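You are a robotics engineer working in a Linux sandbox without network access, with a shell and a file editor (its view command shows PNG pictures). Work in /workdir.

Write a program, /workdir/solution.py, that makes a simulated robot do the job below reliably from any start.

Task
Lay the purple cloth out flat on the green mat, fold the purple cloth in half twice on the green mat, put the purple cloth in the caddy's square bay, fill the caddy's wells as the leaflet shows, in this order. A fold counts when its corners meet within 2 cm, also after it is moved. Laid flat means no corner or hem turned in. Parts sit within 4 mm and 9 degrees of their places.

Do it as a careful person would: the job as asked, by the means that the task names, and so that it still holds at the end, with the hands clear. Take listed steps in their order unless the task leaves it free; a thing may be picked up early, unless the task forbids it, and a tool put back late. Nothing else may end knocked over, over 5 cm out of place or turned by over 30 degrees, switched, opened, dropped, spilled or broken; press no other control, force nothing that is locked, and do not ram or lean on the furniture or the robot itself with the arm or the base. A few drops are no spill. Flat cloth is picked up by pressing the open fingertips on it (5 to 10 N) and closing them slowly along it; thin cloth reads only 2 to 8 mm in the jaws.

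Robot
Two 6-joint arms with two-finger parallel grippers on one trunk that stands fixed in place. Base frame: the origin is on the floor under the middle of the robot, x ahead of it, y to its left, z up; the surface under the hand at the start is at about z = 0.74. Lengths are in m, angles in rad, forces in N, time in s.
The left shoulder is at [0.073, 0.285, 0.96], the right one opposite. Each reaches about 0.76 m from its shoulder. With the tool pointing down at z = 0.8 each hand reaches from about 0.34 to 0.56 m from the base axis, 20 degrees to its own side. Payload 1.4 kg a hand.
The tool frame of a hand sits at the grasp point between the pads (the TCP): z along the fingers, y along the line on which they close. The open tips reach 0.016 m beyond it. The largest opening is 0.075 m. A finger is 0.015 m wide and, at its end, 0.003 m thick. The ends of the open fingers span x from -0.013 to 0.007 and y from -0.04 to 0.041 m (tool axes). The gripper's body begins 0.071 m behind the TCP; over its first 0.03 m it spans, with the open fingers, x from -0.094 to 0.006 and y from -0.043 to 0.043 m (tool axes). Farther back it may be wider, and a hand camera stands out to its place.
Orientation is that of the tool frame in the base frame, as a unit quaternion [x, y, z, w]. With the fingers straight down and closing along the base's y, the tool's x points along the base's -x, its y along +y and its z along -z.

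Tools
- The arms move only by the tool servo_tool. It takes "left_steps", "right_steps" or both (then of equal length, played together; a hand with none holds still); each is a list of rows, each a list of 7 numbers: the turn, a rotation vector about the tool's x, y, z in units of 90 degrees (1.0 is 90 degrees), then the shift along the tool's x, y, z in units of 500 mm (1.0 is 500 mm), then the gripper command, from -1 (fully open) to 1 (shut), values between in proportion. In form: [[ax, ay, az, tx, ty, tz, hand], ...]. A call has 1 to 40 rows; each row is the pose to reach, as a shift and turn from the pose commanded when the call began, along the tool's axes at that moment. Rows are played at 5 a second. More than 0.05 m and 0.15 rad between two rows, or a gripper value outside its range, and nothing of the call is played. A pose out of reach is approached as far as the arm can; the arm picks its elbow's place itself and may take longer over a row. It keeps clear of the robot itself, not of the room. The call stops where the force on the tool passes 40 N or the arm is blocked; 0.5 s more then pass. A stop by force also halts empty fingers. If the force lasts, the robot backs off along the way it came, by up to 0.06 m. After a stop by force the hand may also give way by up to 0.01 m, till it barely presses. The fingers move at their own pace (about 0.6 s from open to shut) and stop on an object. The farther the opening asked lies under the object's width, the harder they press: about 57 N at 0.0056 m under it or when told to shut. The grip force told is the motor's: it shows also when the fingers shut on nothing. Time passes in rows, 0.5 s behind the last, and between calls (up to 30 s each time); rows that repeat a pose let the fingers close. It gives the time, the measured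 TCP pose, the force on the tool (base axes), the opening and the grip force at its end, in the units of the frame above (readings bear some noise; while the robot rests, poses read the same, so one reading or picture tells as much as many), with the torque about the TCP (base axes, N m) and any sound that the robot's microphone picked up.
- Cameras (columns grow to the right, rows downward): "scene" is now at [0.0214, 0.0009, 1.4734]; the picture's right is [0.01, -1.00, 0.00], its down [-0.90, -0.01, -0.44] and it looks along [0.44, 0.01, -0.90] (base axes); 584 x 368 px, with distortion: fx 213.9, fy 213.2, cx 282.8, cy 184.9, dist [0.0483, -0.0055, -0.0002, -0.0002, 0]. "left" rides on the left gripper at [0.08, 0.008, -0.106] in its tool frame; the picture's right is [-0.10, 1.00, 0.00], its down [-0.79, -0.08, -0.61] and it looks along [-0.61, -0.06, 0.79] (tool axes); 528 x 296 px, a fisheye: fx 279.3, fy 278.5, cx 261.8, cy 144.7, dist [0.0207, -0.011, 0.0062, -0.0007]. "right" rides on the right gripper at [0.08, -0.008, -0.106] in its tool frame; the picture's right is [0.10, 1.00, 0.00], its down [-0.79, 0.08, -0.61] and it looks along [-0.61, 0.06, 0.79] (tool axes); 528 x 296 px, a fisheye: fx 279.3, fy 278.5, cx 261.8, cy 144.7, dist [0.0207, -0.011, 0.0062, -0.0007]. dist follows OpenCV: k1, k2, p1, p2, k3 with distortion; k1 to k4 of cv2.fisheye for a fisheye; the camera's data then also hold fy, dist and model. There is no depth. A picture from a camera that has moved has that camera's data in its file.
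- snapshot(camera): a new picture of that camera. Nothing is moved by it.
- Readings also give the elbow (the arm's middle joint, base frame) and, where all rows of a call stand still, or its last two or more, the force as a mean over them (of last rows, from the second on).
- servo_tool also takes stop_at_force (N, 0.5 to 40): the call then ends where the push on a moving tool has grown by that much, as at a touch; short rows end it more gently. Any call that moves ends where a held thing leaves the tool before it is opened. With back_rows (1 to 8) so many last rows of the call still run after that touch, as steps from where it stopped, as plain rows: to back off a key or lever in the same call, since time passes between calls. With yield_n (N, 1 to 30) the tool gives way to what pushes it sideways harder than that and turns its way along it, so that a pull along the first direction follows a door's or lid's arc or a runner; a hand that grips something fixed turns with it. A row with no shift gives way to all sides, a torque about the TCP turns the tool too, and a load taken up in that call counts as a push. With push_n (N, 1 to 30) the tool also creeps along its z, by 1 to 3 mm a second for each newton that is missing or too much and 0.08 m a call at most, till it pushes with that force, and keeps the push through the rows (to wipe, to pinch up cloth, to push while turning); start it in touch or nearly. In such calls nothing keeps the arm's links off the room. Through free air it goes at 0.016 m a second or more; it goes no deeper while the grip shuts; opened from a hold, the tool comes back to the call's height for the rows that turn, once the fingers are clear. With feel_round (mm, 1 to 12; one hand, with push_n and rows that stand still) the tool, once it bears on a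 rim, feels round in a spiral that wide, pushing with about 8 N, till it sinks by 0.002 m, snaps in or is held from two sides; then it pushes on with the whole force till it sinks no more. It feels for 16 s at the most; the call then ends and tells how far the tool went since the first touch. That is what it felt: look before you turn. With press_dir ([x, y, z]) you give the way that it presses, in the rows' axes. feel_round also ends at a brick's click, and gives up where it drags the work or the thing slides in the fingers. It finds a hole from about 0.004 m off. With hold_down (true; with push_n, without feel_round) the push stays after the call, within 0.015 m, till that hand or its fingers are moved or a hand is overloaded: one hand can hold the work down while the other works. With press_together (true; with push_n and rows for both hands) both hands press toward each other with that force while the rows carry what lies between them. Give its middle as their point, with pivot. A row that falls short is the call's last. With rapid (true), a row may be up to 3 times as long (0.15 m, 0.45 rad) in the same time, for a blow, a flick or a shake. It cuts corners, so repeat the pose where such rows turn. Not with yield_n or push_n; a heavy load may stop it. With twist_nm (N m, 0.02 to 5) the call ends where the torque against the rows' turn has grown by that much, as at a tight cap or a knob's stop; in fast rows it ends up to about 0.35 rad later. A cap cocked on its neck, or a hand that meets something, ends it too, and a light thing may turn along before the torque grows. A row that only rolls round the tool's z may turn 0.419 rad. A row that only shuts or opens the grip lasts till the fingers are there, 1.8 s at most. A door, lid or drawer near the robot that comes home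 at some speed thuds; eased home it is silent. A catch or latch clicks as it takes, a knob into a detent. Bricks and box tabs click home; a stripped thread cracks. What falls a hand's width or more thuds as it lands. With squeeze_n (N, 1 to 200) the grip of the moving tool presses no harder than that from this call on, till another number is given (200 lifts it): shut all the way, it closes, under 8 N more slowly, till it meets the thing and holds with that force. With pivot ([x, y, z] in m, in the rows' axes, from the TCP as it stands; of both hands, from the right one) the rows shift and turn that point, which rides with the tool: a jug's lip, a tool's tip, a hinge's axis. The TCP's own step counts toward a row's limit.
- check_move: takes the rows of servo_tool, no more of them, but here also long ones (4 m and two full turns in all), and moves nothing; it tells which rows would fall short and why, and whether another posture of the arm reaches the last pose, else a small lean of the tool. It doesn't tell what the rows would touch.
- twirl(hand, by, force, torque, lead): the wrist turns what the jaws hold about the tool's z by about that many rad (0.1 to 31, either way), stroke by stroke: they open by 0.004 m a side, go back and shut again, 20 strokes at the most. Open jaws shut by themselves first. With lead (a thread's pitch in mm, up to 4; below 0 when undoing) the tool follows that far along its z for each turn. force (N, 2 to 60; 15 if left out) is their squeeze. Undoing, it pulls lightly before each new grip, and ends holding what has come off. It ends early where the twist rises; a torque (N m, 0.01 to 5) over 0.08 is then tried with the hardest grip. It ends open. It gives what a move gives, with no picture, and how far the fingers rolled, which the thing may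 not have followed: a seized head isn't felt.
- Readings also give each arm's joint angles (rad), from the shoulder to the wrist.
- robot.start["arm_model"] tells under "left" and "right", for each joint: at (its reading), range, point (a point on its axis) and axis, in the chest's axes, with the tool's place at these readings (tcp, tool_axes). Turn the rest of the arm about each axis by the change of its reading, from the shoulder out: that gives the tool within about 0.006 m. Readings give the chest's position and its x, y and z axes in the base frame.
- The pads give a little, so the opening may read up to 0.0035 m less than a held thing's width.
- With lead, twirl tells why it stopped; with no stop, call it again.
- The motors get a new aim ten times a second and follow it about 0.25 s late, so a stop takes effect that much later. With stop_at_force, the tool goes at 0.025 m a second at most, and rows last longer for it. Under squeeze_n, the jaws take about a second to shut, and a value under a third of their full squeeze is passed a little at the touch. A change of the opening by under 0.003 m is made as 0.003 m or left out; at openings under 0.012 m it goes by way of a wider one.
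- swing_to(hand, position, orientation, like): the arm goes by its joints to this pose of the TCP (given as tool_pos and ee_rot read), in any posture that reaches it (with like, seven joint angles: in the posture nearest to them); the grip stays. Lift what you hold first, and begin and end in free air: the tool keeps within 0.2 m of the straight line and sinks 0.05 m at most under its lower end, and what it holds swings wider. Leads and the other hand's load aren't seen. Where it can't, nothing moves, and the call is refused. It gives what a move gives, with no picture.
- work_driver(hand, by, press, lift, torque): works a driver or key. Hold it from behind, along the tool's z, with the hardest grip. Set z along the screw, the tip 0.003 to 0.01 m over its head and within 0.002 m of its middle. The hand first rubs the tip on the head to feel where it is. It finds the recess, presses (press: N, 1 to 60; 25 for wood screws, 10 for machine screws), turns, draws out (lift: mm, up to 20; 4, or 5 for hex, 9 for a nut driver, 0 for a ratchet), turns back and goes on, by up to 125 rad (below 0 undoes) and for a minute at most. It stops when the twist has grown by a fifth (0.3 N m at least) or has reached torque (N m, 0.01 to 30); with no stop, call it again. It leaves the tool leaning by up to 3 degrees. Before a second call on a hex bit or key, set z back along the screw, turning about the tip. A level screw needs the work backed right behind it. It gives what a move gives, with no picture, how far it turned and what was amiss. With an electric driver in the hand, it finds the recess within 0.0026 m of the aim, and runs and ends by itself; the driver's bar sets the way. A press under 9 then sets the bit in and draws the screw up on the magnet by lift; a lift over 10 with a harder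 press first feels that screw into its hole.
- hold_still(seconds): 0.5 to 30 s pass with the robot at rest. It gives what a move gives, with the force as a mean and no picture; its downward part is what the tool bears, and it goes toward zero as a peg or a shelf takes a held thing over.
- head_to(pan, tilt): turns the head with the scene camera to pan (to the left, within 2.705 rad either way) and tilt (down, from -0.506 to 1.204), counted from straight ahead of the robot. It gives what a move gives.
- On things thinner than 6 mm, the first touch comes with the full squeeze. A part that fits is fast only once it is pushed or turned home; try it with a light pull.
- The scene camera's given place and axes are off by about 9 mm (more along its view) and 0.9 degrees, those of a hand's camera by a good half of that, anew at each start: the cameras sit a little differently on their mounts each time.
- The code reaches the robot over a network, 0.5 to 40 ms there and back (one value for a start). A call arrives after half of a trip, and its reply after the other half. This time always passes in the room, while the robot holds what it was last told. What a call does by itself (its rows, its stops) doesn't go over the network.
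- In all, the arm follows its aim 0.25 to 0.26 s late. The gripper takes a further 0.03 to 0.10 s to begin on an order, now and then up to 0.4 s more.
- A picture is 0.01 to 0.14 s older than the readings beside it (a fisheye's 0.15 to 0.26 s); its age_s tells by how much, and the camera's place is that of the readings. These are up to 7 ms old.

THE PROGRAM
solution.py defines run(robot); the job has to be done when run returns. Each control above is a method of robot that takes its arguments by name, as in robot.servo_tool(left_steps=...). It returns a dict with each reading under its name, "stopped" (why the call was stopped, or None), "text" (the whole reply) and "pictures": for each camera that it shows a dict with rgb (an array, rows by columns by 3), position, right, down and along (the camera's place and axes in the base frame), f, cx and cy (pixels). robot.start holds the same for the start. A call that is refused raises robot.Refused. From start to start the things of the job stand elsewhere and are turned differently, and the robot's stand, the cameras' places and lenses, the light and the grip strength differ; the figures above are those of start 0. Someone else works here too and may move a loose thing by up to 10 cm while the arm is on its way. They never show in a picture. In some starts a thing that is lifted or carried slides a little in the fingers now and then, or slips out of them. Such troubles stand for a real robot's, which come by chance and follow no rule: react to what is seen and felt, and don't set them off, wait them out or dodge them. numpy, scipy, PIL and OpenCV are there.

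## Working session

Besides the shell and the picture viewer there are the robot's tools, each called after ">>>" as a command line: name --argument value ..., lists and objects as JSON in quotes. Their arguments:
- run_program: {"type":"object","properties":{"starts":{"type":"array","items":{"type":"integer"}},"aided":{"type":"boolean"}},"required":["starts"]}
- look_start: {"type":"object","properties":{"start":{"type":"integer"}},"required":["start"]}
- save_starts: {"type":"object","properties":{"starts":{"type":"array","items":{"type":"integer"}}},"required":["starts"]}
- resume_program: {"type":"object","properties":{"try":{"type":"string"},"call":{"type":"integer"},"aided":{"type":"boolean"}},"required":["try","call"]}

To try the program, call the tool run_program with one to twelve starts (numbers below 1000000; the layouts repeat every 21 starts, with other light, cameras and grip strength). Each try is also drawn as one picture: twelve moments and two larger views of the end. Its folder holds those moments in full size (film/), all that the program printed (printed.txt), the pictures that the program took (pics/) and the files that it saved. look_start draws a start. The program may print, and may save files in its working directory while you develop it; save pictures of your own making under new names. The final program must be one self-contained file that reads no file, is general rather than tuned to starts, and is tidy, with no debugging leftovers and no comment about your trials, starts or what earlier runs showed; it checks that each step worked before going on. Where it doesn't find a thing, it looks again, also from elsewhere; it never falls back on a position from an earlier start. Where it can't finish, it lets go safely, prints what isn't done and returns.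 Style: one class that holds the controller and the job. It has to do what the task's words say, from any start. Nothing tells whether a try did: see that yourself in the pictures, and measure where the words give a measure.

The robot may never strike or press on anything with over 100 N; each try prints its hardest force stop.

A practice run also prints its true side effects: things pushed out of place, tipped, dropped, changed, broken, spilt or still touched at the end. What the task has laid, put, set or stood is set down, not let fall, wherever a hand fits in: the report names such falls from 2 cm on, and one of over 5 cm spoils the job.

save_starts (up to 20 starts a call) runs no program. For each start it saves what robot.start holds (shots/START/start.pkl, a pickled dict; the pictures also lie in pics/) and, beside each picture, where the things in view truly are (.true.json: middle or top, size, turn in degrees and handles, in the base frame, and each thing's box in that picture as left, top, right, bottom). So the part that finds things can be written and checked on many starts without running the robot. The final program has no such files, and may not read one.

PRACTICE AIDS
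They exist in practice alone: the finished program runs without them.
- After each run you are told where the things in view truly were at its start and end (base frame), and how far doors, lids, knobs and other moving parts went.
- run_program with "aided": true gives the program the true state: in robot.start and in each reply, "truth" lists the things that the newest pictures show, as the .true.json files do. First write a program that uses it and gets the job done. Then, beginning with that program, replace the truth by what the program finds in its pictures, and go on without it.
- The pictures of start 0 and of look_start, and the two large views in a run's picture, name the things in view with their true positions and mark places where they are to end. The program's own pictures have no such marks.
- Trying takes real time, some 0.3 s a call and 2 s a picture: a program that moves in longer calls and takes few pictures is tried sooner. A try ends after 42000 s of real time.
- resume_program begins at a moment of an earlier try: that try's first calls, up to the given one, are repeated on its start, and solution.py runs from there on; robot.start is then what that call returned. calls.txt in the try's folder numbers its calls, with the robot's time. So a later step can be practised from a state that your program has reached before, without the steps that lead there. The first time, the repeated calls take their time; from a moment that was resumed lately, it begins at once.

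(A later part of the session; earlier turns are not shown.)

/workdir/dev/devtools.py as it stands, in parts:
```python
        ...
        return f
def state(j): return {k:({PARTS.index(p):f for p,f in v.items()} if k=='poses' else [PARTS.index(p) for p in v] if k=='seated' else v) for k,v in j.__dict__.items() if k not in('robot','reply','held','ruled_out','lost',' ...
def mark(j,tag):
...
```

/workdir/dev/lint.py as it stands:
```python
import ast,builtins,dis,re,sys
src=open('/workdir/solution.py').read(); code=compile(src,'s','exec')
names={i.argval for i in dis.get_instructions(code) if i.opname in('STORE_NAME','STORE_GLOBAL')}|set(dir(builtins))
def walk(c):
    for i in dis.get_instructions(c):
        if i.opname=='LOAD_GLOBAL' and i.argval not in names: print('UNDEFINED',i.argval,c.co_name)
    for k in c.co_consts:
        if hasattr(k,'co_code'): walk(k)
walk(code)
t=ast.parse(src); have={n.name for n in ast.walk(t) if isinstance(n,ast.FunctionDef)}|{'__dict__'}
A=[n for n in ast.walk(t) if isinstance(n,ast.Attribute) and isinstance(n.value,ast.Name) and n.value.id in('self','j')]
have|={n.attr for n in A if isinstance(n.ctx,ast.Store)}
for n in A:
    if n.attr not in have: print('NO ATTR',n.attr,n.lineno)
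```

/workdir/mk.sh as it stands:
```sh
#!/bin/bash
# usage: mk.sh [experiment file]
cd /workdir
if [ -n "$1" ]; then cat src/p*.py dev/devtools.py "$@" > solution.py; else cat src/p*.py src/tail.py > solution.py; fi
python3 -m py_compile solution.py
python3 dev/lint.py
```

```bash
cd /workdir && cat src/p3_ctl.py
```

```text
class Packer:
    """Controls the two arms and does the job with them."""

    def __init__(self, robot):
        self.robot = robot
        self.reply = robot.start
        self.command = {hand: self.joints(hand) for hand in SIDE}
        self.adrift = set(SIDE)
        self.opening = {hand: FULL_OPENING for hand in SIDE}
        self.errors = {hand: np.zeros(len(ARM_SPREAD)) for hand in SIDE}
        self.mount = {hand: camera_on_tool(hand, np.zeros(6)) for hand in SIDE}
        self.sightings = {hand: [] for hand in SIDE}
        self.scene_change = np.zeros(6)
        self.pan = self.gaze = None
        self.mat = self.sheet = None
        self.caddy = None
        self.folds = 0
        self.poses, self.held = {}, {}
        self.seated, self.lost = [], {}

    # ---- Moving the arms ---------------------------------------------------------------
    def read_pose(self, hand):
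        return (np.array(self.reply[hand + "_tool_pos"], float),
                Rotation.from_quat(self.reply[hand + "_ee_rot"]).as_matrix())

    def joints(self, hand):
        return inverse(hand, self.read_pose(hand))[0]

    def pose(self, hand):
        """The true place of the fingertips and the tool's true axes, as far as they are known."""
        point, axes = true_pose(hand, self.joints(hand), self.errors[hand])
        return point + axes @ TIP, axes

    def width(self, hand):
        return self.reply[hand + "_gripper_width"]

    def solve(self, hand, pose):
        """The joint readings at which the fingertips are truly at `pose`, and the reach left over."""
        goal = reading = pose[0] - pose[1] @ TIP, pose[1]
        for _ in range(3):
            q = inverse(hand, reading)[0]
            read, true = forward(hand, q), true_pose(hand, q, self.errors[hand])
            reading = goal[0] + read[0] - true[0], read[1] @ true[1].T @ goal[1]
        return inverse(hand, reading)

    def reach(self, hand, tip, axes, spare=0.08, give=0.0):
        """The pose with the fingertips at `tip` that the arm can take with the least change of `axes`.

        Where no axes will do, the tips may fall short by up to `give`.
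        """
        q = self.solve(hand, (tip, axes))[0]
        read, true = forward(hand, q), true_pose(hand, q, self.errors[hand])
        across, stretch = towards(bearing(hand, tip) - np.pi / 2), unit(np.cross(axes[:, 2], tip - arm_base(hand)))
        for lean, hinge in product(np.arange(0, 1.5, 0.02), (stretch, -across, across, towards(np.pi / 2))):
            trial = turn(lean * hinge) @ axes
            for _ in range(2):
                q, margin = inverse(hand, (tip - trial @ TIP + read[0] - true[0], read[1] @ true[1].T @ trial))
                trial = trial @ about_z(SIDE[hand] * (q[5] - np.clip(q[5], -MOST_ROLL, MOST_ROLL)))
            if margin > spare - 0.05 and self.solve(hand, (tip, trial))[1] > spare:
                return tip, trial
        if give > 0:
            return self.reach(hand, tip + 0.006 * unit(arm_base(hand) + [0.3, 0, 0] - tip), axes, spare, give - 0.006)
        raise Trouble(f"the {hand} hand cannot reach {np.round(tip, 2).tolist()}")

    def choose(self, hand, options, opening, moved=(), room=(-1, 0.004)):
        """The cheapest of these options (cost, poses, ...) whose poses the arm reaches with room for fingers and hand."""
        for option in sorted(options, key=lambda option: option[0]):
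            if all(inverse(hand, (pose[0] - pose[1] @ TIP, pose[1]))[1] > -0.2 and self.solve(hand, pose)[1] > 0.1
                   and np.greater(self.clearance(pose, opening, moved), room).all() for pose in option[1]):
                return option[1:]
        raise Trouble(f"the {hand} hand has no pose with enough room")

    def play(self, commands, openings=None, **options):
        """Plays equally long lists of joint commands. Tells whether they ran to their end."""
        count = len(next(iter(commands.values())))
        table = {hand: np.c_[np.r_[[self.command[hand]], rows],
                             np.r_[self.opening[hand],
                                   np.broadcast_to((openings or {}).get(hand, self.opening[hand]), count)]]
                 for hand, rows in commands.items()}

        def rows_at(hand, times):
            rows = np.array([np.interp(times, np.arange(count + 1), column) for column in table[hand].T]).T
            return rows, [forward(hand, row)[:2] for row in rows]

        times = np.arange(count + 1.0)
        for limits in ((0.047, 0.142), (0.049, 0.147), (0.049, 0.147)):
            sizes = np.max([[stride(a, b, *limits) for a, b in zip(poses, poses[1:])]
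                            for _, poses in (rows_at(hand, times) for hand in table)], 0)
            times = np.concatenate([[0]] + [np.linspace(a, b, int(size) + 2)[1:] for a, b, size in zip(times, times[1:], sizes)])
        for chunk in np.array_split(times[1:], (len(times) + 38) // 40):
            steps = {}
            for hand in table:
                (point, axes, _), (rows, poses) = forward(hand, self.command[hand]), rows_at(hand, chunk)
                steps[hand + "_steps"] = [np.r_[turn_of(axes.T @ pose[1]) / (np.pi / 2), axes.T @ (pose[0] - point) / 0.5,
                                                np.clip(1 - 2 * row[6] / FULL_OPENING, -1, 1)].tolist() for row, pose in zip(rows, poses)]
                self.command[hand], self.opening[hand] = rows[-1, :6], rows[-1, 6]
            self.reply = self.robot.servo_tool(**steps, **options)
            cut_short = self.reply["stopped"] or any("out of reach" in key for key in self.reply)
            if cut_short or "push_n" in options:
                self.command.update({hand: self.joints(hand) for hand in commands})
                self.adrift |= set(commands)
            if cut_short:
                return False
        return True

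    def drive(self, paths, openings=None, rest=0, **options):
        """Takes the joints along their paths, leading each by as much as its friction holds it back."""
        commands = {}
        for hand, path in paths.items():
            last = self.joints(hand)
            lead, commands[hand] = self.command[hand] - last, []
            limits = np.clip(lead, -1.7 * JOINT_LAG, -JOINT_LAG), np.clip(lead, JOINT_LAG, 1.7 * JOINT_LAG)
            for q in list(path) + [path[-1]] * rest:
                lead, last = np.clip(lead + 3 * (q - last), *limits), q
                commands[hand].append(q + lead)
        return self.play(commands, openings, **options)

    def follow(self, routes, step=0.03, openings=None, rest=0, adapt=False, **options):
        """Moves the fingertips in straight lines, the hands passing their n-th poses together.

        With `adapt` the hands lean and roll away from the given axes where their reach calls for it.
        """
        paths, last = {hand: [] for hand in routes}, {hand: self.pose(hand) for hand in routes}
        for stage in zip(*routes.values()):
            goals = dict(zip(routes, stage))
            count = 1 + int(max(stride(last[hand], goals[hand], step, min(0.12, 6 * step)) for hand in goals))
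            for hand, goal in goals.items():
                poses = [between(last[hand], goal, (i + 1) / count) for i in range(count)]
                paths[hand] += [self.solve(hand, self.reach(hand, *pose, give=0.03) if adapt else pose)[0]
                                for pose in poses]
            last = goals
        return self.drive(paths, openings, rest, **options)

    def swing(self, goals, openings=None, rest=0):
        """Moves the hands through free air, each joint turning evenly."""
        ends = {hand: (self.joints(hand), self.solve(hand, goal)[0]) for hand, goal in goals.items()}
        count = 1
        for hand in goals:
            poses = [forward(hand, q)[:2] for q in np.linspace(*ends[hand], 9)]
            count = max(count, 1 + int(8 * max(stride(a, b, 0.045, 0.135) for a, b in zip(poses, poses[1:]))))
        return self.drive({hand: np.linspace(*ends[hand], count + 1)[1:] for hand in goals}, openings, rest)

    def settle(self, goals, tolerance=0.0015, tries=3):
        """Works off what the joints' friction leaves between the fingertips and their goal points."""
        for _ in range(tries):
            commands = {}
            for hand, goal in goals.items():
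                miss, (point, axes), q = goal - self.pose(hand)[0], self.read_pose(hand), self.joints(hand)
                if np.linalg.norm(miss) > tolerance:
                    change = inverse(hand, (point + miss, axes))[0] - q
                    slack = np.maximum(JOINT_LAG - np.sign(change) * (self.command[hand] - q), 0)
                    commands[hand] = [self.command[hand] + change + 0.8 * slack * np.clip(change / 0.002, -1, 1)]
            if not commands or not self.play(commands):
                return

    def press(self, hands, force=7.0):
        """Lowers fingertips that are about to touch till they bear on what lies under them."""
        heights = {hand: np.inf for hand in hands}
        for _ in range(8):
            commands = {}
            for hand, before in heights.items():
                heights[hand], push = self.pose(hand)[0][2], self.reply[hand + "_force"][2]
                if push < force or (push < 2 * force and before - heights[hand] > 0.0012):
                    point, axes, _ = forward(hand, self.command[hand])
                    depth = np.clip(0.0015 * (force - push), 0.003, 0.008)
                    commands[hand] = [inverse(hand, (point - depth * UP, axes))[0]]
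            if not commands or not self.play(commands):
                return

    def grip(self, openings, rows=1, **options):
        widths = {hand: np.linspace(self.opening[hand], end, rows + 1)[1:] for hand, end in openings.items()}
        return (self.play({hand: [self.command[hand]] * rows for hand in openings}, widths, **options)
                or self.play({hand: [self.command[hand]] for hand in openings}, openings, **options))

    def rise(self, *hands, z=0.9):
        """Lifts the hands clear, and there pins down any command that a stop has left unknown."""
        poses = {hand: self.pose(hand) for hand in hands}
        routes = {hand: [(at_height(tip, z), axes)] for hand, (tip, axes) in poses.items() if tip[2] < z - 0.01}
        if routes:
            self.follow(routes, 0.03, adapt=True)
        for hand in sorted(self.adrift & set(hands)):
            q = self.joints(hand)
            with suppress(self.robot.Refused):
                self.reply = self.robot.swing_to(
                    hand=hand, position=list(self.reply[hand + "_tool_pos"]),
                    orientation=list(self.reply[hand + "_ee_rot"]), like=list(self.reply[hand + "_joint angles"]))
                self.command[hand] = q
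                self.adrift.remove(hand)

    def park(self, *hands):
        """Takes the hands out of the scene camera's sight."""
        hands = hands or tuple(SIDE)
        self.rise(*hands)
        self.swing({hand: (arm_base(hand) + [0.02, 0.23 * SIDE[hand], 0.015], tool_axes(1.48 * SIDE[hand], 0.1))
                    for hand in hands}, {hand: FULL_OPENING for hand in hands})

    # ---- Looking -----------------------------------------------------------------------
    def snapshot(self, camera):
        view = make_view(self.robot.snapshot(camera=camera)["pictures"][camera])
        if camera in SIDE:
            read_axes = view.pose[1] @ camera_on_tool(camera, np.zeros(6))[1].T
            view.joints, view.opening = inverse(camera, (self.read_pose(camera)[0], read_axes))[0], self.width(camera)
        return view

    def landmarks(self, eye, things):
        edges = mat_edges(self.mat) if "mat" in things else []
        if "caddy" in things and np.linalg.norm(eye[:2] - self.caddy[:2]) < 0.42:
            edges += caddy_edges(self.caddy, eye, self.seated)
        return edges

    def turn_head(self, pan):
        if pan != self.pan:
            self.robot.head_to(pan=float(pan), tilt=1.0)
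            self.reply, self.pan = self.robot.hold_still(seconds=0.5), pan

    def scene(self, aside=0.0):
        """A picture from the head, registered on the mat."""
        self.turn_head(self.gaze + aside)
        view = self.snapshot("scene")
        given = view.pose

        def pose_for(change):
            return compose(given, nudged((np.zeros(3), np.eye(3)), self.scene_change + change))

        change, _, count = fit_edges(view, pose_for, lambda eye: mat_edges(self.mat),
                                     np.array([0.002] * 3 + [0.004] * 3), (4, 2.5))
        view.pose = pose_for(change if count > 30 else np.zeros(6))
        return view

    def look(self, hand, things=("mat", "caddy")):
        """A picture from a resting hand, registered on the edges of these things."""
        self.reply = self.robot.hold_still(seconds=0.5)
        view = self.snapshot(hand)
        self.register(hand, view, things)
        return view

    def register(self, hand, view, things, coarse=False):
        """Finds the hand's true pose from its picture, and learns the arm's errors from it."""
        mount = self.mount[hand]
        tool, fingers = true_pose(hand, view.joints, self.errors[hand]), hand_mask(view, mount, view.opening)
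        view.pose = compose(tool, mount)
        view.hidden = np.max([fingers] + [part_mask(view, part, compose(tool, (foot + TIP, axes))) for part, (foot, axes) in self.held.items()]
                             + [part_mask(view, part, pose) / 2 for part, pose in self.poses.items() if part not in self.held], 0)
        spread, reaches, rings = np.array([0.003] * 3 + [0.007] * 3), (7, 4, 2.5), 1 if "mat" in things else 2
        if coarse:
            spread, reaches, rings = np.array([0.015] * 3 + [0.05] * 3), (45, 30, 18, 10, 6, 3, 2.5), 0
        change, weight, view.support = search_edges(view, lambda change: compose(nudged(tool, change), mount),
                                                    lambda eye: self.landmarks(eye, things), spread, reaches, rings)
        view.tool, view.hidden = nudged(tool, change), fingers
        view.pose = compose(view.tool, mount)
        if view.support >= 25:
            certainty = np.linalg.inv(4 * np.linalg.inv(weight + np.diag(spread ** -2.0) / 50)
                                      + np.diag([0.0008] * 3 + [0.002] * 3) ** 2)
            self.sightings[hand].append((view.joints, view.tool, np.linalg.cholesky(certainty).T))
            self.fit_arm(hand)

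    def fit_arm(self, hand):
        """Fits the arm's errors to its sightings, most closely in postures like the last one."""
        errors, last = self.errors[hand], self.sightings[hand][-1][0]
        for _ in range(3):
            slopes, misses = [np.diag(1 / ARM_SPREAD)], [-errors / ARM_SPREAD]
            for q, seen, weight in self.sightings[hand][-40:]:
                pose, slope = true_pose(hand, q, errors, slopes=True)
                miss = weight @ np.r_[seen[0] - pose[0], turn_of(seen[1] @ pose[1].T)]
                trust = 1 / np.sqrt(1 + miss @ miss / 12) / np.hypot(1, np.linalg.norm(q - last) / 0.3)
                slopes.append(trust * weight @ slope)
                misses.append(trust * miss)
            errors = errors + np.linalg.lstsq(np.concatenate(slopes), np.concatenate(misses), rcond=None)[0]
        self.errors[hand] = errors

    def viewpoint(self, hand, target, away=0.3, roll=0.0, lowest=0.865, slant=0.0):
        """A reachable pose from which the hand's camera sees `target` just clear of the fingertips."""
        facing, (eye, lens) = bearing(hand, target), self.mount[hand]
        sight, options = unit(lens @ [0, -0.27, 1]), []
        for swivel, lean in product((0, 0.5, -0.5, 1, -1), np.arange(-0.7, 0.75, 0.05)):
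            axes = tool_axes(facing, lean, roll + swivel)
            cost = abs(np.arccos(-(axes @ sight)[2]) - slant) + abs(swivel)
            options += [(cost + 3 * extra, (target - axes @ (eye + (away + extra) * sight - TIP), axes))
                        for extra in np.arange(0, 0.2, 0.02)]
        for _, pose in sorted(options, key=lambda option: option[0]):
            if pose[0][2] >= lowest and distance(hand, pose[0]) > 0.15 and inverse(hand, (pose[0] - pose[1] @ TIP, pose[1]))[1] > 0.25:
                return pose
        raise Trouble(f"the {hand} hand cannot look at {np.round(target, 2).tolist()}")

    def find_mat(self):
        """Turns the head till the mat is found, then centres it between mat and caddy."""
        for pan in (0.0, 0.6, -0.6):
            self.turn_head(pan)
            view = self.snapshot("scene")
            steps = np.arange(-1.0, 1.0, 0.004)
            points = grid((0, 0, 0), steps[steps > 0.05], steps, MAT_Z)
            green = cv2.morphologyEx((sample(view.green, project(view, points)) > 0.5).astype(np.uint8),
                                     cv2.MORPH_OPEN, np.ones((5, 5), np.uint8))
            count, labels, stats, _ = cv2.connectedComponentsWithStats(green)
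            if count < 2 or stats[1:, 4].max() * 0.004 ** 2 < 0.08:
                continue
            patch = points[labels == 1 + stats[1:, 4].argmax()]
            yaw = wrap(np.radians(cv2.minAreaRect(patch[:, :2].astype(np.float32))[2]), np.pi / 2)
            square = local(patch, (0, 0, yaw))
            middle = place([square[:, 0].max() - MAT_HALF, square[:, 1].min() + MAT_HALF, 0], (0, 0, yaw))
            self.mat = np.r_[middle[:2], yaw]
            self.gaze = heading(place([0, -0.2, TABLE_Z], self.mat))
            self.turn_head(self.gaze)
            view = self.snapshot("scene")
            given, frame = view.pose, self.mat

            def pose_for(change):
                eye, axes = compose(given, nudged((np.zeros(3), np.eye(3)), change))
                moved = frame + change[6:]
                return place(local(eye, moved), frame), about_z(-change[8]) @ axes

            change, _, count = fit_edges(view, pose_for, lambda eye: mat_edges(frame),
                                         np.array([0.007] * 3 + [0.01] * 3 + [0.05, 0.05, 0.1]), (12, 7, 4, 2.5))
            if count > 60:
                self.mat, self.scene_change = frame + change[6:], change[:6]
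                return
        raise Trouble("the green mat is not to be seen")

    def calibrate(self, hand):
        """Learns how the camera sits on the hand and how the arm errs, from views of the mat."""
        corner = place([-0.08, -0.1 if hand == "left" else -0.22, MAT_Z], self.mat)
        shots = [(corner, 0.36, 0.0, 0.6), (corner, 0.36, 1.0, 0.6), (corner, 0.36, -1.0, 0.6),
                 (place([0.18, -0.2, MAT_Z], self.mat), 0.3, 0.0, 0.8),
                 (place([0.16, 0.16 if hand == "left" else -0.2, MAT_Z], self.mat), 0.3, 0.5 * SIDE[hand], 0.5),
                 (place([-0.15, -0.2, MAT_Z], self.mat), 0.3, -0.4, 0.3)]
        views = []
        for target, away, roll, slant in shots:
            with suppress(Trouble):
                pose = self.viewpoint(hand, target, away, roll, 0.885, slant)
                self.swing({hand: pose}, {hand: 0.0 if len(views) % 2 else FULL_OPENING}, rest=2)
                views.append(self.snapshot(hand))
        shift, spread = np.zeros(6), np.array([0.004] * 3 + [0.006] * 3)
        for reach in (22, 12, 6, 3, 2):
            matches = [(view, *match_edges(view, finger_edges(view.opening), reach, camera_on_tool(hand, shift)))
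                       for view in views]

            def misfit(trial):
                mount = camera_on_tool(hand, trial)
                return np.concatenate([((project(view, points, mount) - pixels) * normals).sum(1) * 4 / reach
                                       for view, points, pixels, normals in matches] + [trial / spread])

            shift = least_squares(misfit, shift, loss="soft_l1", x_scale=spread).x
        self.mount[hand] = camera_on_tool(hand, shift)
        for coarse in (True, True, False):
            self.sightings[hand] = []
            for view in views:
                self.register(hand, view, ("mat",), coarse)
        if len(self.sightings[hand]) < 3:
            raise Trouble(f"the {hand} hand's camera does not find the mat")
```

```bash
cd /workdir && cat dev/e63.py dev/t82.py dev/cl.py dev/half.py dev/e60.py; cat dev/ed.py; cat src/p6_job.py src/tail.py; sed -n 242,250p src/p4_cloth.py
```

```text
import json
def experiment(j):
    global CORNER_BITE
    begin(j); s=j.lay_flat(); rng=np.random.default_rng(int(1e6*j.mat[0])); out=[]; bite=j.bite
    for k,depth in enumerate(rng.permutation([.014,.018,.022,.026,.032,.018,.022])):
        CORNER_BITE=float(depth); lead=float(rng.choice([.004,.012])); rel=int(rng.integers(3)); j.bite=lambda g,c,d: bite(g,c,d,lead)
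        T0=TT(j)
        try: hold,fr=j.take_near_hem(s)
        except Trouble as e: D(e); break
        f=towards(fr[2]); P={h:j.pose(h) for h in SIDE}; w0={h:j.width(h) for h in SIDE}
        ax={h:jaw_axes(fr[2],.4,SPLAY*SIDE[h],hold[h][1]) for h in SIDE}
        j.follow({h:[(at_height(P[h][0],.8)+.004*SIDE[h]*np.cross(UP,f)-.003*f,ax[h])] for h in SIDE},.02,adapt=True); R={}
        for h,a,b in(('left',1,2),('right',0,3)):
            v=j.look(h); T=TT(j); tip=v.tool[0]+v.tool[1]@TIP
            R[h]=dict(h=h,k=k,depth=CORNER_BITE,lead=lead,rel=rel,w0=w0[h],w=j.width(h),z=float((T[a]-tip)@v.tool[1][:,2]),pleat=.3-np.linalg.norm(tip-T[b]),len0=np.linalg.norm(T0[a]-T0[b]),at=(P[h][0]-T0[a])@f)
        z=(.758,.758,.772)[rel]; G={h:at_height(P[h][0],z)-.009*f for h in SIDE}
        j.follow({h:[(G[h],ax[h])] for h in SIDE},.02,adapt=True); j.settle(G,.002,1); G={h:j.pose(h)[0] for h in SIDE}
        if rel==0: j.grip({h:.025 for h in SIDE},2)
        else:
            sh=np.linspace(0,1,6)[1:]; C={h:forward(h,j.command[h]) for h in SIDE}
            j.play({h:[inverse(h,(C[h][0]-(.004+.023*x)*f,C[h][1]))[0] for x in sh] for h in SIDE},{h:.05*sh for h in SIDE})
        s=j.survey_cloth(); T=TT(j)
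        for h,a,b in(('left',1,2),('right',0,3)): R[h].update(len1=np.linalg.norm(T[a]-T[b]),land=(G[h]-T[a])@f,zc=T[a][2]); out.append(R[h])
        json.dump(out,open('out.json','w'))
import json,glob,sys,numpy as np
R=[r for f in sorted(glob.glob('/workdir/runs/%s/out.json'%sys.argv[1])) for r in json.load(open(f))]
for h in('right','left'):
  for d in sorted({r['depth'] for r in R}):
    print(h[0],d,' '.join('%s%.1f/%.0f/%s%.0f/%.0f'%('L' if r['lead']>.01 else '',1e3*r['w'],1e3*r['pleat'],'abc'[r['rel']],1e3*r['land'],300-1e3*r['len1']) if r['w']>.0008 else 'Lx' if r['lead']>.01 else 'x' for r in sorted(R,key=lambda r:r['rel']) if r['h']==h and r['depth']==d))
import glob
def M(j,x,y,z=.742): return place([x,y,z],j.mat)
def mm(j,P): return np.round(local(P,j.mat)*1e3).astype(int).tolist()
def rep(j,h,tag=''):
    R=j.pose(h)[1]
    D(tag,h,'tip',mm(j,j.pose(h)[0]),'w %.1f'%(1e3*j.width(h)),'F',j.reply[h+'_force'],'y_z %.2f x_z %.2f'%(R[2,1],R[2,0]),'n',j.robot.n)
def variant(): return eval(open('/workdir/dev/variant.txt').read())
def back(j,run,tag):
    restore(j,f'/workdir/runs/{run}/state_{tag}.pkl')
    for e in pickle.load(open(f'/workdir/runs/{run}/log.pkl','rb')): j.robot.truth.update({t['name']:t for t in e['truth'] or [] if 'cloth' not in t['name'] and t['name'] not in j.robot.truth})
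def tc(j,tag):
    c=j.robot.truth['purple cloth']; P=np.round(local(c['own_corners'],true_mat(j))*1e3).astype(int)
    D(tag,P.tolist(),'open',c['lies_open'],'top',c['top_z']); return P
def hook(name,before=None,after=None):
    f=getattr(Packer,name)
    def g(j,*a,**k):
        if before: before(j,*a,**k)
        r=f(j,*a,**k)
        if after: after(j,r,*a,**k)
        return r
    setattr(Packer,name,g)
def who(): return [f.name for f in traceback.extract_stack() if f.name not in('g','<lambda>','who','look','scene','<dictcomp>','<listcomp>')][-1]
hook('look',after=lambda j,v,h,*a,**k: keep(j,v,who()+' '+h[0]+str(j.robot.n)))
hook('scene',after=lambda j,v,*a,**k: keep(j,v,'scene'+str(j.robot.n)))
def nextv():
    V=variant(); n=int(open('/workdir/dev/count.txt').read()); open('/workdir/dev/count.txt','w').write(str(n+1)); D(V[n%len(V)].get('n',n)); return V[n%len(V)]
def gaps(j,tag):
    c=j.robot.truth['purple cloth']; P=np.round(local(c['own_corners'],true_mat(j))*1e3).astype(int)[:,:2]
    if tag=='f1': D(tag,'A-D',*(P[0]-P[3]),'B-C',*(P[1]-P[2]),'top',c['top_z'])
    else: D(tag,'C',*P[2],'A',*(P[0]-P[2]),'B',*(P[1]-P[2]),'D',*(P[3]-P[2]),'MAX',round(cdist(P,P).max()),'top',c['top_z'])
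FULL=False
hook('plan_towing',after=lambda j,r,h,*a: setattr(j,'pt',h[0]+'%.1f'%r[0][1][2,0]))
hook('stow',after=lambda j,r,*a: D(j.pt))
_g=Packer.grip
def g2(j,o,*a,**k):
    r=_g(j,o,*a,**k); n=traceback.extract_stack()[-2].name
    if n in('scoop_corner','nip_corner') and 0 in o.values(): D(n[0]+'%.1f'%(1e3*j.width(list(o)[0])))
    return r
Packer.grip=g2
hook('bite',after=lambda j,r,g,*a,**k: D('w'+'/'.join('%.1f'%(1e3*j.width(h)) for h in g)))
def experiment(j):
    if j.reply['t']>1:
        V=nextv(); back(j,*V['at']); j.folds=V.get('folds',j.folds); lf=j.lay_flat; j.lay_flat=lambda: (setattr(j,'lay_flat',lf),j.survey_cloth())[1]
    else: begin(j)
    j.pack_cloth(); D("C"+ii(local(TT(j)[2],j.caddy)[:2]-BAY_MIDDLE),j.robot.truth["purple cloth"]["top_z"])
    if FULL: D('PARTS'); mark(j,'parts'); j.fill_wells(); j.survey_cloth()
import glob
def sub(*pairs):
    for a,b in zip(pairs[::2],pairs[1::2]):
        hit=[f for f in glob.glob('/workdir/src/*.py') if a in open(f).read()]
        if not hit: print('MISSING:',a[:70])
        for f in hit: s=open(f).read(); open(f,'w').write(s.replace(a,b))
def cut(a,z,b):
    hit=[f for f in glob.glob('/workdir/src/*.py') if a in open(f).read()]
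    assert len(hit)==1,(a,hit); s=open(hit[0]).read(); i=s.index(a); k=s.index(z,i+1) if z else len(s)
    open(hit[0],'w').write(s[:i]+b+s[k:])
import re
def swap(name,new):
    for p in glob.glob('/workdir/src/*.py'):
        s=open(p).read(); m=re.search(r'^    def %s\(.*?(?=\n    def |\n    @|\n    # ----|\Z)'%name,s,re.S|re.M)
        if m: open(p,'w').write(s[:m.start()]+new+s[m.end()+(0 if new else 1):]); return
    print('MISSING',name)

    # ---- The job -----------------------------------------------------------------------
    def get_bearings(self):
        self.park()
        self.find_mat()
        for hand in SIDE:
            self.calibrate(hand)
            self.park(hand)
        self.survey_table()
        self.sheet = self.best_place([CLOTH_SIDE / 2] * 2, self.sheet_strains)

    def let_go(self):
        """Sets down whatever the hands still hold, and takes them out of the way."""
        for part in list(self.held):
            tip, axes = self.carrying_pose(part, spot_under(part, self.poses[part]), self.pose("right")[1])
            self.rise("right")
            self.follow({"right": [(at_height(tip, 0.9), axes), (tip, axes)]}, 0.015, adapt=True)
            self.release_part(part)
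        self.put_down_cloth()

    def work(self):
        """Does the steps in their order, and says which of them are not done."""
        steps = [(self.get_bearings, "finding the things"), (self.pack_cloth, "folding and stowing the cloth"),
                 (self.fill_wells, "filling the wells")]
        try:
            while steps:
                steps[0][0]()
                del steps[0]
        except (Trouble, self.robot.Refused) as trouble:
            print(f"Not done: {', '.join(name for _, name in steps)} ({trouble}).")
        with suppress(Trouble, self.robot.Refused):
            self.let_go()


def run(robot):
    Packer(robot).work()
        raised = point[2] > CLOTH_Z + 0.005
        flipped = better_flipped(hand, (point, facing + closing), (place([-0.13, 0.14 * SIDE[hand], 0], self.sheet), self.sheet[2]))
        if raised and hand == "right":
            with suppress(Trouble):
                poses, flipped = self.plan_scoop(hand, point, facing + closing, flipped)
                self.scoop_corner(hand, poses)
                offset = self.pose(hand)[0] - point
        if not self.holds_cloth(hand):
            offset = (0.012 if raised else 0.017) * towards(facing + inward)
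```

```bash
cd /workdir && ./mk.sh && wc solution.py && sed -i "s/'last_view','lay_flat')/'last_view','lay_flat','bite')/" dev/devtools.py
```

```text
  2037  13953 115426 solution.py
```

>>> run_program --starts '[147,148]'

```text
start 147: the program ran to its end; ended at 570 s after 357 calls; force stops 0; side effects: none; picture: runs/169_start147/film.png
truly, at the start (base frame, m): purple cloth middle [0.394, -0.103, 0.749], its own corners [[0.497, -0.137, 0.762], [0.211, -0.103, 0.766], [0.267, -0.099, 0.748], [0.549, -0.03, 0.743]], 43% lying open; green mat top [0.376, 0.191, 0.741], turned -77.0 degrees; caddy's square bay top [0.517, -0.268, 0.745], turned -77.0 degrees; wax tin middle [0.315, -0.39, 0.76], turned 96.0 degrees; chrome paste tin middle [0.383, -0.455, 0.76], turned -109.0 degrees; alloy polish bottle middle [0.378, -0.337, 0.782], turned -143.0 degrees; touch-up paint bottle middle [0.245, -0.412, 0.77], turned -130.0 degrees; visor spray bottle middle [0.303, -0.475, 0.785], turned 6.0 degrees; saddle soap bottle middle [0.279, -0.33, 0.78], turned 141.0 degrees; spoke brush middle [0.24, -0.201, 0.777], turned -31.0 degrees; caddy middle [0.531, -0.327, 0.755], turned -77.0 degrees
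truly, at the end (base frame, m): purple cloth middle [0.516, -0.267, 0.757], its own corners [[0.429, -0.206, 0.76], [0.427, -0.207, 0.754], [0.433, -0.219, 0.748], [0.438, -0.216, 0.767]], 26% lying open; green mat top [0.376, 0.191, 0.741], turned -77.0 degrees; caddy's square bay top [0.517, -0.268, 0.745], turned -77.0 degrees; wax tin middle [0.487, -0.404, 0.765], turned 101.0 degrees; chrome paste tin middle [0.547, -0.39, 0.765], turned -94.0 degrees; alloy polish bottle middle [0.603, -0.377, 0.787], turned -144.0 degrees; touch-up paint bottle middle [0.493, -0.465, 0.775], turned -77.0 degrees; visor spray bottle middle [0.577, -0.445, 0.79], turned 34.0 degrees; saddle soap bottle middle [0.623, -0.434, 0.785], turned -157.0 degrees; spoke brush middle [0.533, -0.455, 0.782], turned -122.0 degrees; orange t-shirt middle [0.146, 0.535, 0.778], its own corners (two of the hem, then the upper outer ends) [[0.075, 0.517, 0.741], [0.141, 0.547, 0.741], [0.22, 0.455, 0.741], [0.078, 0.604, 0.741]], the middle of its top edge [0.225, 0.543, 0.747], 19% lying open; folded yellow t-shirt middle [0.369, 0.599, 0.771], turned -75.0 degrees; folded blue t-shirt middle [0.382, 0.594, 0.75], turned -78.0 degrees

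start 148: the program ran to its end; ended at 553 s after 358 calls; force stops 0; side effects: none; picture: runs/169_start148/film.png
truly, at the start (base frame, m): purple cloth middle [0.424, -0.208, 0.749], its own corners [[0.522, -0.254, 0.762], [0.242, -0.185, 0.766], [0.299, -0.187, 0.748], [0.587, -0.154, 0.743]], 43% lying open; green mat top [0.443, 0.086, 0.741], turned -84.0 degrees; caddy's square bay top [0.526, -0.386, 0.745], turned -84.0 degrees; wax tin middle [0.265, -0.42, 0.76], turned 27.0 degrees; chrome paste tin middle [0.364, -0.424, 0.76], turned 151.0 degrees; alloy polish bottle middle [0.278, -0.541, 0.782], turned 158.0 degrees; touch-up paint bottle middle [0.348, -0.5, 0.77], turned -160.0 degrees; visor spray bottle middle [0.312, -0.651, 0.785], turned 32.0 degrees; saddle soap bottle middle [0.374, -0.335, 0.78], turned 28.0 degrees; spoke brush middle [0.405, -0.608, 0.777], turned 71.0 degrees; caddy middle [0.532, -0.446, 0.755], turned -84.0 degrees
truly, at the end (base frame, m): purple cloth middle [0.532, -0.389, 0.758], its own corners [[0.457, -0.319, 0.761], [0.453, -0.327, 0.755], [0.454, -0.325, 0.748], [0.458, -0.331, 0.766]], 27% lying open; green mat top [0.443, 0.086, 0.741], turned -84.0 degrees; caddy's square bay top [0.526, -0.386, 0.745], turned -84.0 degrees; wax tin middle [0.48, -0.517, 0.765], turned 55.0 degrees; chrome paste tin middle [0.54, -0.511, 0.765], turned 148.0 degrees; alloy polish bottle middle [0.598, -0.505, 0.787], turned -167.0 degrees; touch-up paint bottle middle [0.479, -0.578, 0.775], turned -160.0 degrees; visor spray bottle middle [0.563, -0.569, 0.79], turned 66.0 degrees; saddle soap bottle middle [0.61, -0.564, 0.785], turned 17.0 degrees; spoke brush middle [0.519, -0.574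, 0.782], turned 81.0 degrees; orange t-shirt middle [0.257, 0.457, 0.777], its own corners (two of the hem, then the upper outer ends) [[0.184, 0.448, 0.741], [0.253, 0.469, 0.741], [0.321, 0.368, 0.741], [0.198, 0.534, 0.741]], the middle of its top edge [0.337, 0.455, 0.747], 19% lying open
```

```bash
cd /workdir && cp solution.py safe_169.py && cat dev/ca.py dev/pa.py | head -60; ./mk.sh dev/cl.py dev/pa.py dev/ca.py dev/half.py dev/e63.py
```

```text
def TT(j): return mine(j,j.robot.truth['purple cloth']['own_corners'])
def gaps(j,tag=''):
    P=np.round(local(TT(j),j.mat)*1e3).astype(int)[:,:2]; f=lambda v:'%d/%d'%tuple(v)
    D(tag+('A%s B%s'%(f(P[0]-P[3]),f(P[1]-P[2])) if j.folds==1 else 'A%s B%s D%s M%d'%(f(P[0]-P[2]),f(P[1]-P[2]),f(P[3]-P[2]),round(cdist(P,P).max()))))
def _sc(j,s):
    keep(j,s.view,'Xc%d'%j.folds); n=j.robot.n; pickle.dump(state(j),open(f'state_{n}.pkl','wb')); z=cloth_box(s,j.mat[2])[1]; c=j.robot.truth['purple cloth']; T=TT(j)
    if c['lies_open']>.6: D('@%d'%n,'open',c['lies_open'],'s%.0f'%(1e3*np.linalg.norm(T-np.roll(T,1,0),axis=1).min())+('' if j.lies_flat(s) else ' NOTFLAT'))
    elif j.folds: gaps(j,'@%d '%n+('' if j.looks_folded(s) else 'ODD%s%.2f '%(ii(z),s.area/z.prod())))
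hook('survey_cloth',after=_sc)

def begin(j):
    j.park(); j.find_mat(); true_mat(j); TC(j)
    for h in SIDE: j.calibrate(h); j.park(h)
    j.survey_table(); j.sheet=j.best_place([.15,.15],j.sheet_strains)
def bayshot(j):
    h='right'; j.rise(h); j.swing({h:j.viewpoint(h,place([.02,.061,.76],j.caddy),.3)},{h:FULL_OPENING}); keep(j,j.look(h),'XBay')
    D('C'+ii(local(TT(j)[2],j.caddy)[:2]-BAY_MIDDLE),'top',j.robot.truth['purple cloth']['top_z'])
def _t0(j,*a): j.snapshot('left'); j.T0=TT(j)
def _t1(j,r,h,raised,end,shift):
    T=TT(j); a=local(j.T0,end); b=local(T,r); D('tow%.0f'%(1e3*np.linalg.norm(shift))+ii(local(at_height(r,0),end)[:2])+'%.0fdeg'%np.degrees(r[2]-end[2]))
hook('tow_strip',before=_t0,after=_t1)
def TP(j,p): 
    t=j.robot.truth[p.name]; return at_height(mine(j,t['centre']),t['foot_top_z'][0]),t['tilt']
def TC(j):
    c=j.robot.truth["caddy's square bay"]
    if not hasattr(j,'c0'): j.c0=c['yaw']
    f=np.r_[mine(j,c['top'])[:2],j.mat[2]+np.radians(c['yaw']-j.c0)]; return np.r_[place([0,-.061,0],f)[:2],f[2]]
def TW(j,p): return place(at_height(WELLS[p.well],WELL_Z),TC(j))
def ii(v): return '(%s)'%' '.join('%.0f'%(1e3*x) for x in v)
hook('spot_part',after=lambda j,r,p,*a: D('\n#'+p.name[:5],'' if r else 'NOTFOUND'))
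hook('measure_caddy',after=lambda j,r: D('cad'+ii(j.caddy-TC(j))))
hook('grasp_part',after=lambda j,r,p,t,a,*x: D('l%.1f h%.0f'%(np.arccos(-a[2,2]),1e3*(j.pose('right')[0][2]-.74))))
def _lu(j,r,p,g): D('n1()')
hook('line_up',after=_lu)
_last={}
def _sv(j,v):
    keep(j,v,'XS')
    for q in PARTS:
        if q not in j.seated:
            P,t=TP(j,q); P[2]=.74; f=j.poses[q]
            if np.linalg.norm(P-_last.get(q,P))>.004: D('MOVED',q.name[:5],ii((P-_last[q])[:2]),t)
            _last[q]=P
            if np.linalg.norm(P-spot_under(q,f))>.025 or (t>45)!=(f[1][2,2]<.5): D('WRONG',q.name[:5],ii((spot_under(q,f)-P)[:2]),'L' if f[1][2,2]<.5 else 'U')
    c=TC(j)
    if np.abs(c-_last.get('c',c)).max()>.01: D('CADDY',ii(local(at_height(c,0),_last['c'])[:2]),'%.0fdeg'%np.degrees(c[2]-_last['c'][2]))
    _last['c']=c
hook('survey_table',after=_sv)
hook('slide_caddy',before=lambda j,s: D('\n#slide',ii(s[:2])))
hook('set_aside',before=lambda j,p: D('aside'))
_cw=Packer.check_well
def cw(j,p):
    try: _cw(j,p)
    finally: P,t=TP(j,p); D('OK' if t<5 and P[2]<.749 else 'BAD %s %d'%(ii(P-TW(j,p)),t))
Packer.check_well=cw
```

>>> run_program --starts '[128]' --aided true

```text
start 128: the program ran to its end; ended at 390 s after 275 calls; force stops 0; side effects: none; picture: runs/170_start128/film.png
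truly, at the start (base frame, m): purple cloth middle [0.501, 0.01, 0.749], its own corners [[0.594, -0.045, 0.762], [0.322, 0.05, 0.766], [0.378, 0.042, 0.748], [0.668, 0.048, 0.743]], 43% lying open; green mat top [0.548, 0.301, 0.741], turned -89.0 degrees; caddy's square bay top [0.585, -0.177, 0.745], turned -89.0 degrees; wax tin middle [0.412, -0.128, 0.76], turned -57.0 degrees; chrome paste tin middle [0.372, -0.392, 0.76], turned -126.0 degrees; alloy polish bottle middle [0.427, -0.319, 0.782], turned -61.0 degrees; touch-up paint bottle middle [0.361, -0.295, 0.77], turned 110.0 degrees; visor spray bottle middle [0.364, -0.221, 0.785], turned -42.0 degrees; saddle soap bottle middle [0.31, -0.083, 0.78], turned 64.0 degrees; spoke brush middle [0.422, -0.212, 0.777], turned 42.0 degrees
truly, at the end (base frame, m):
```

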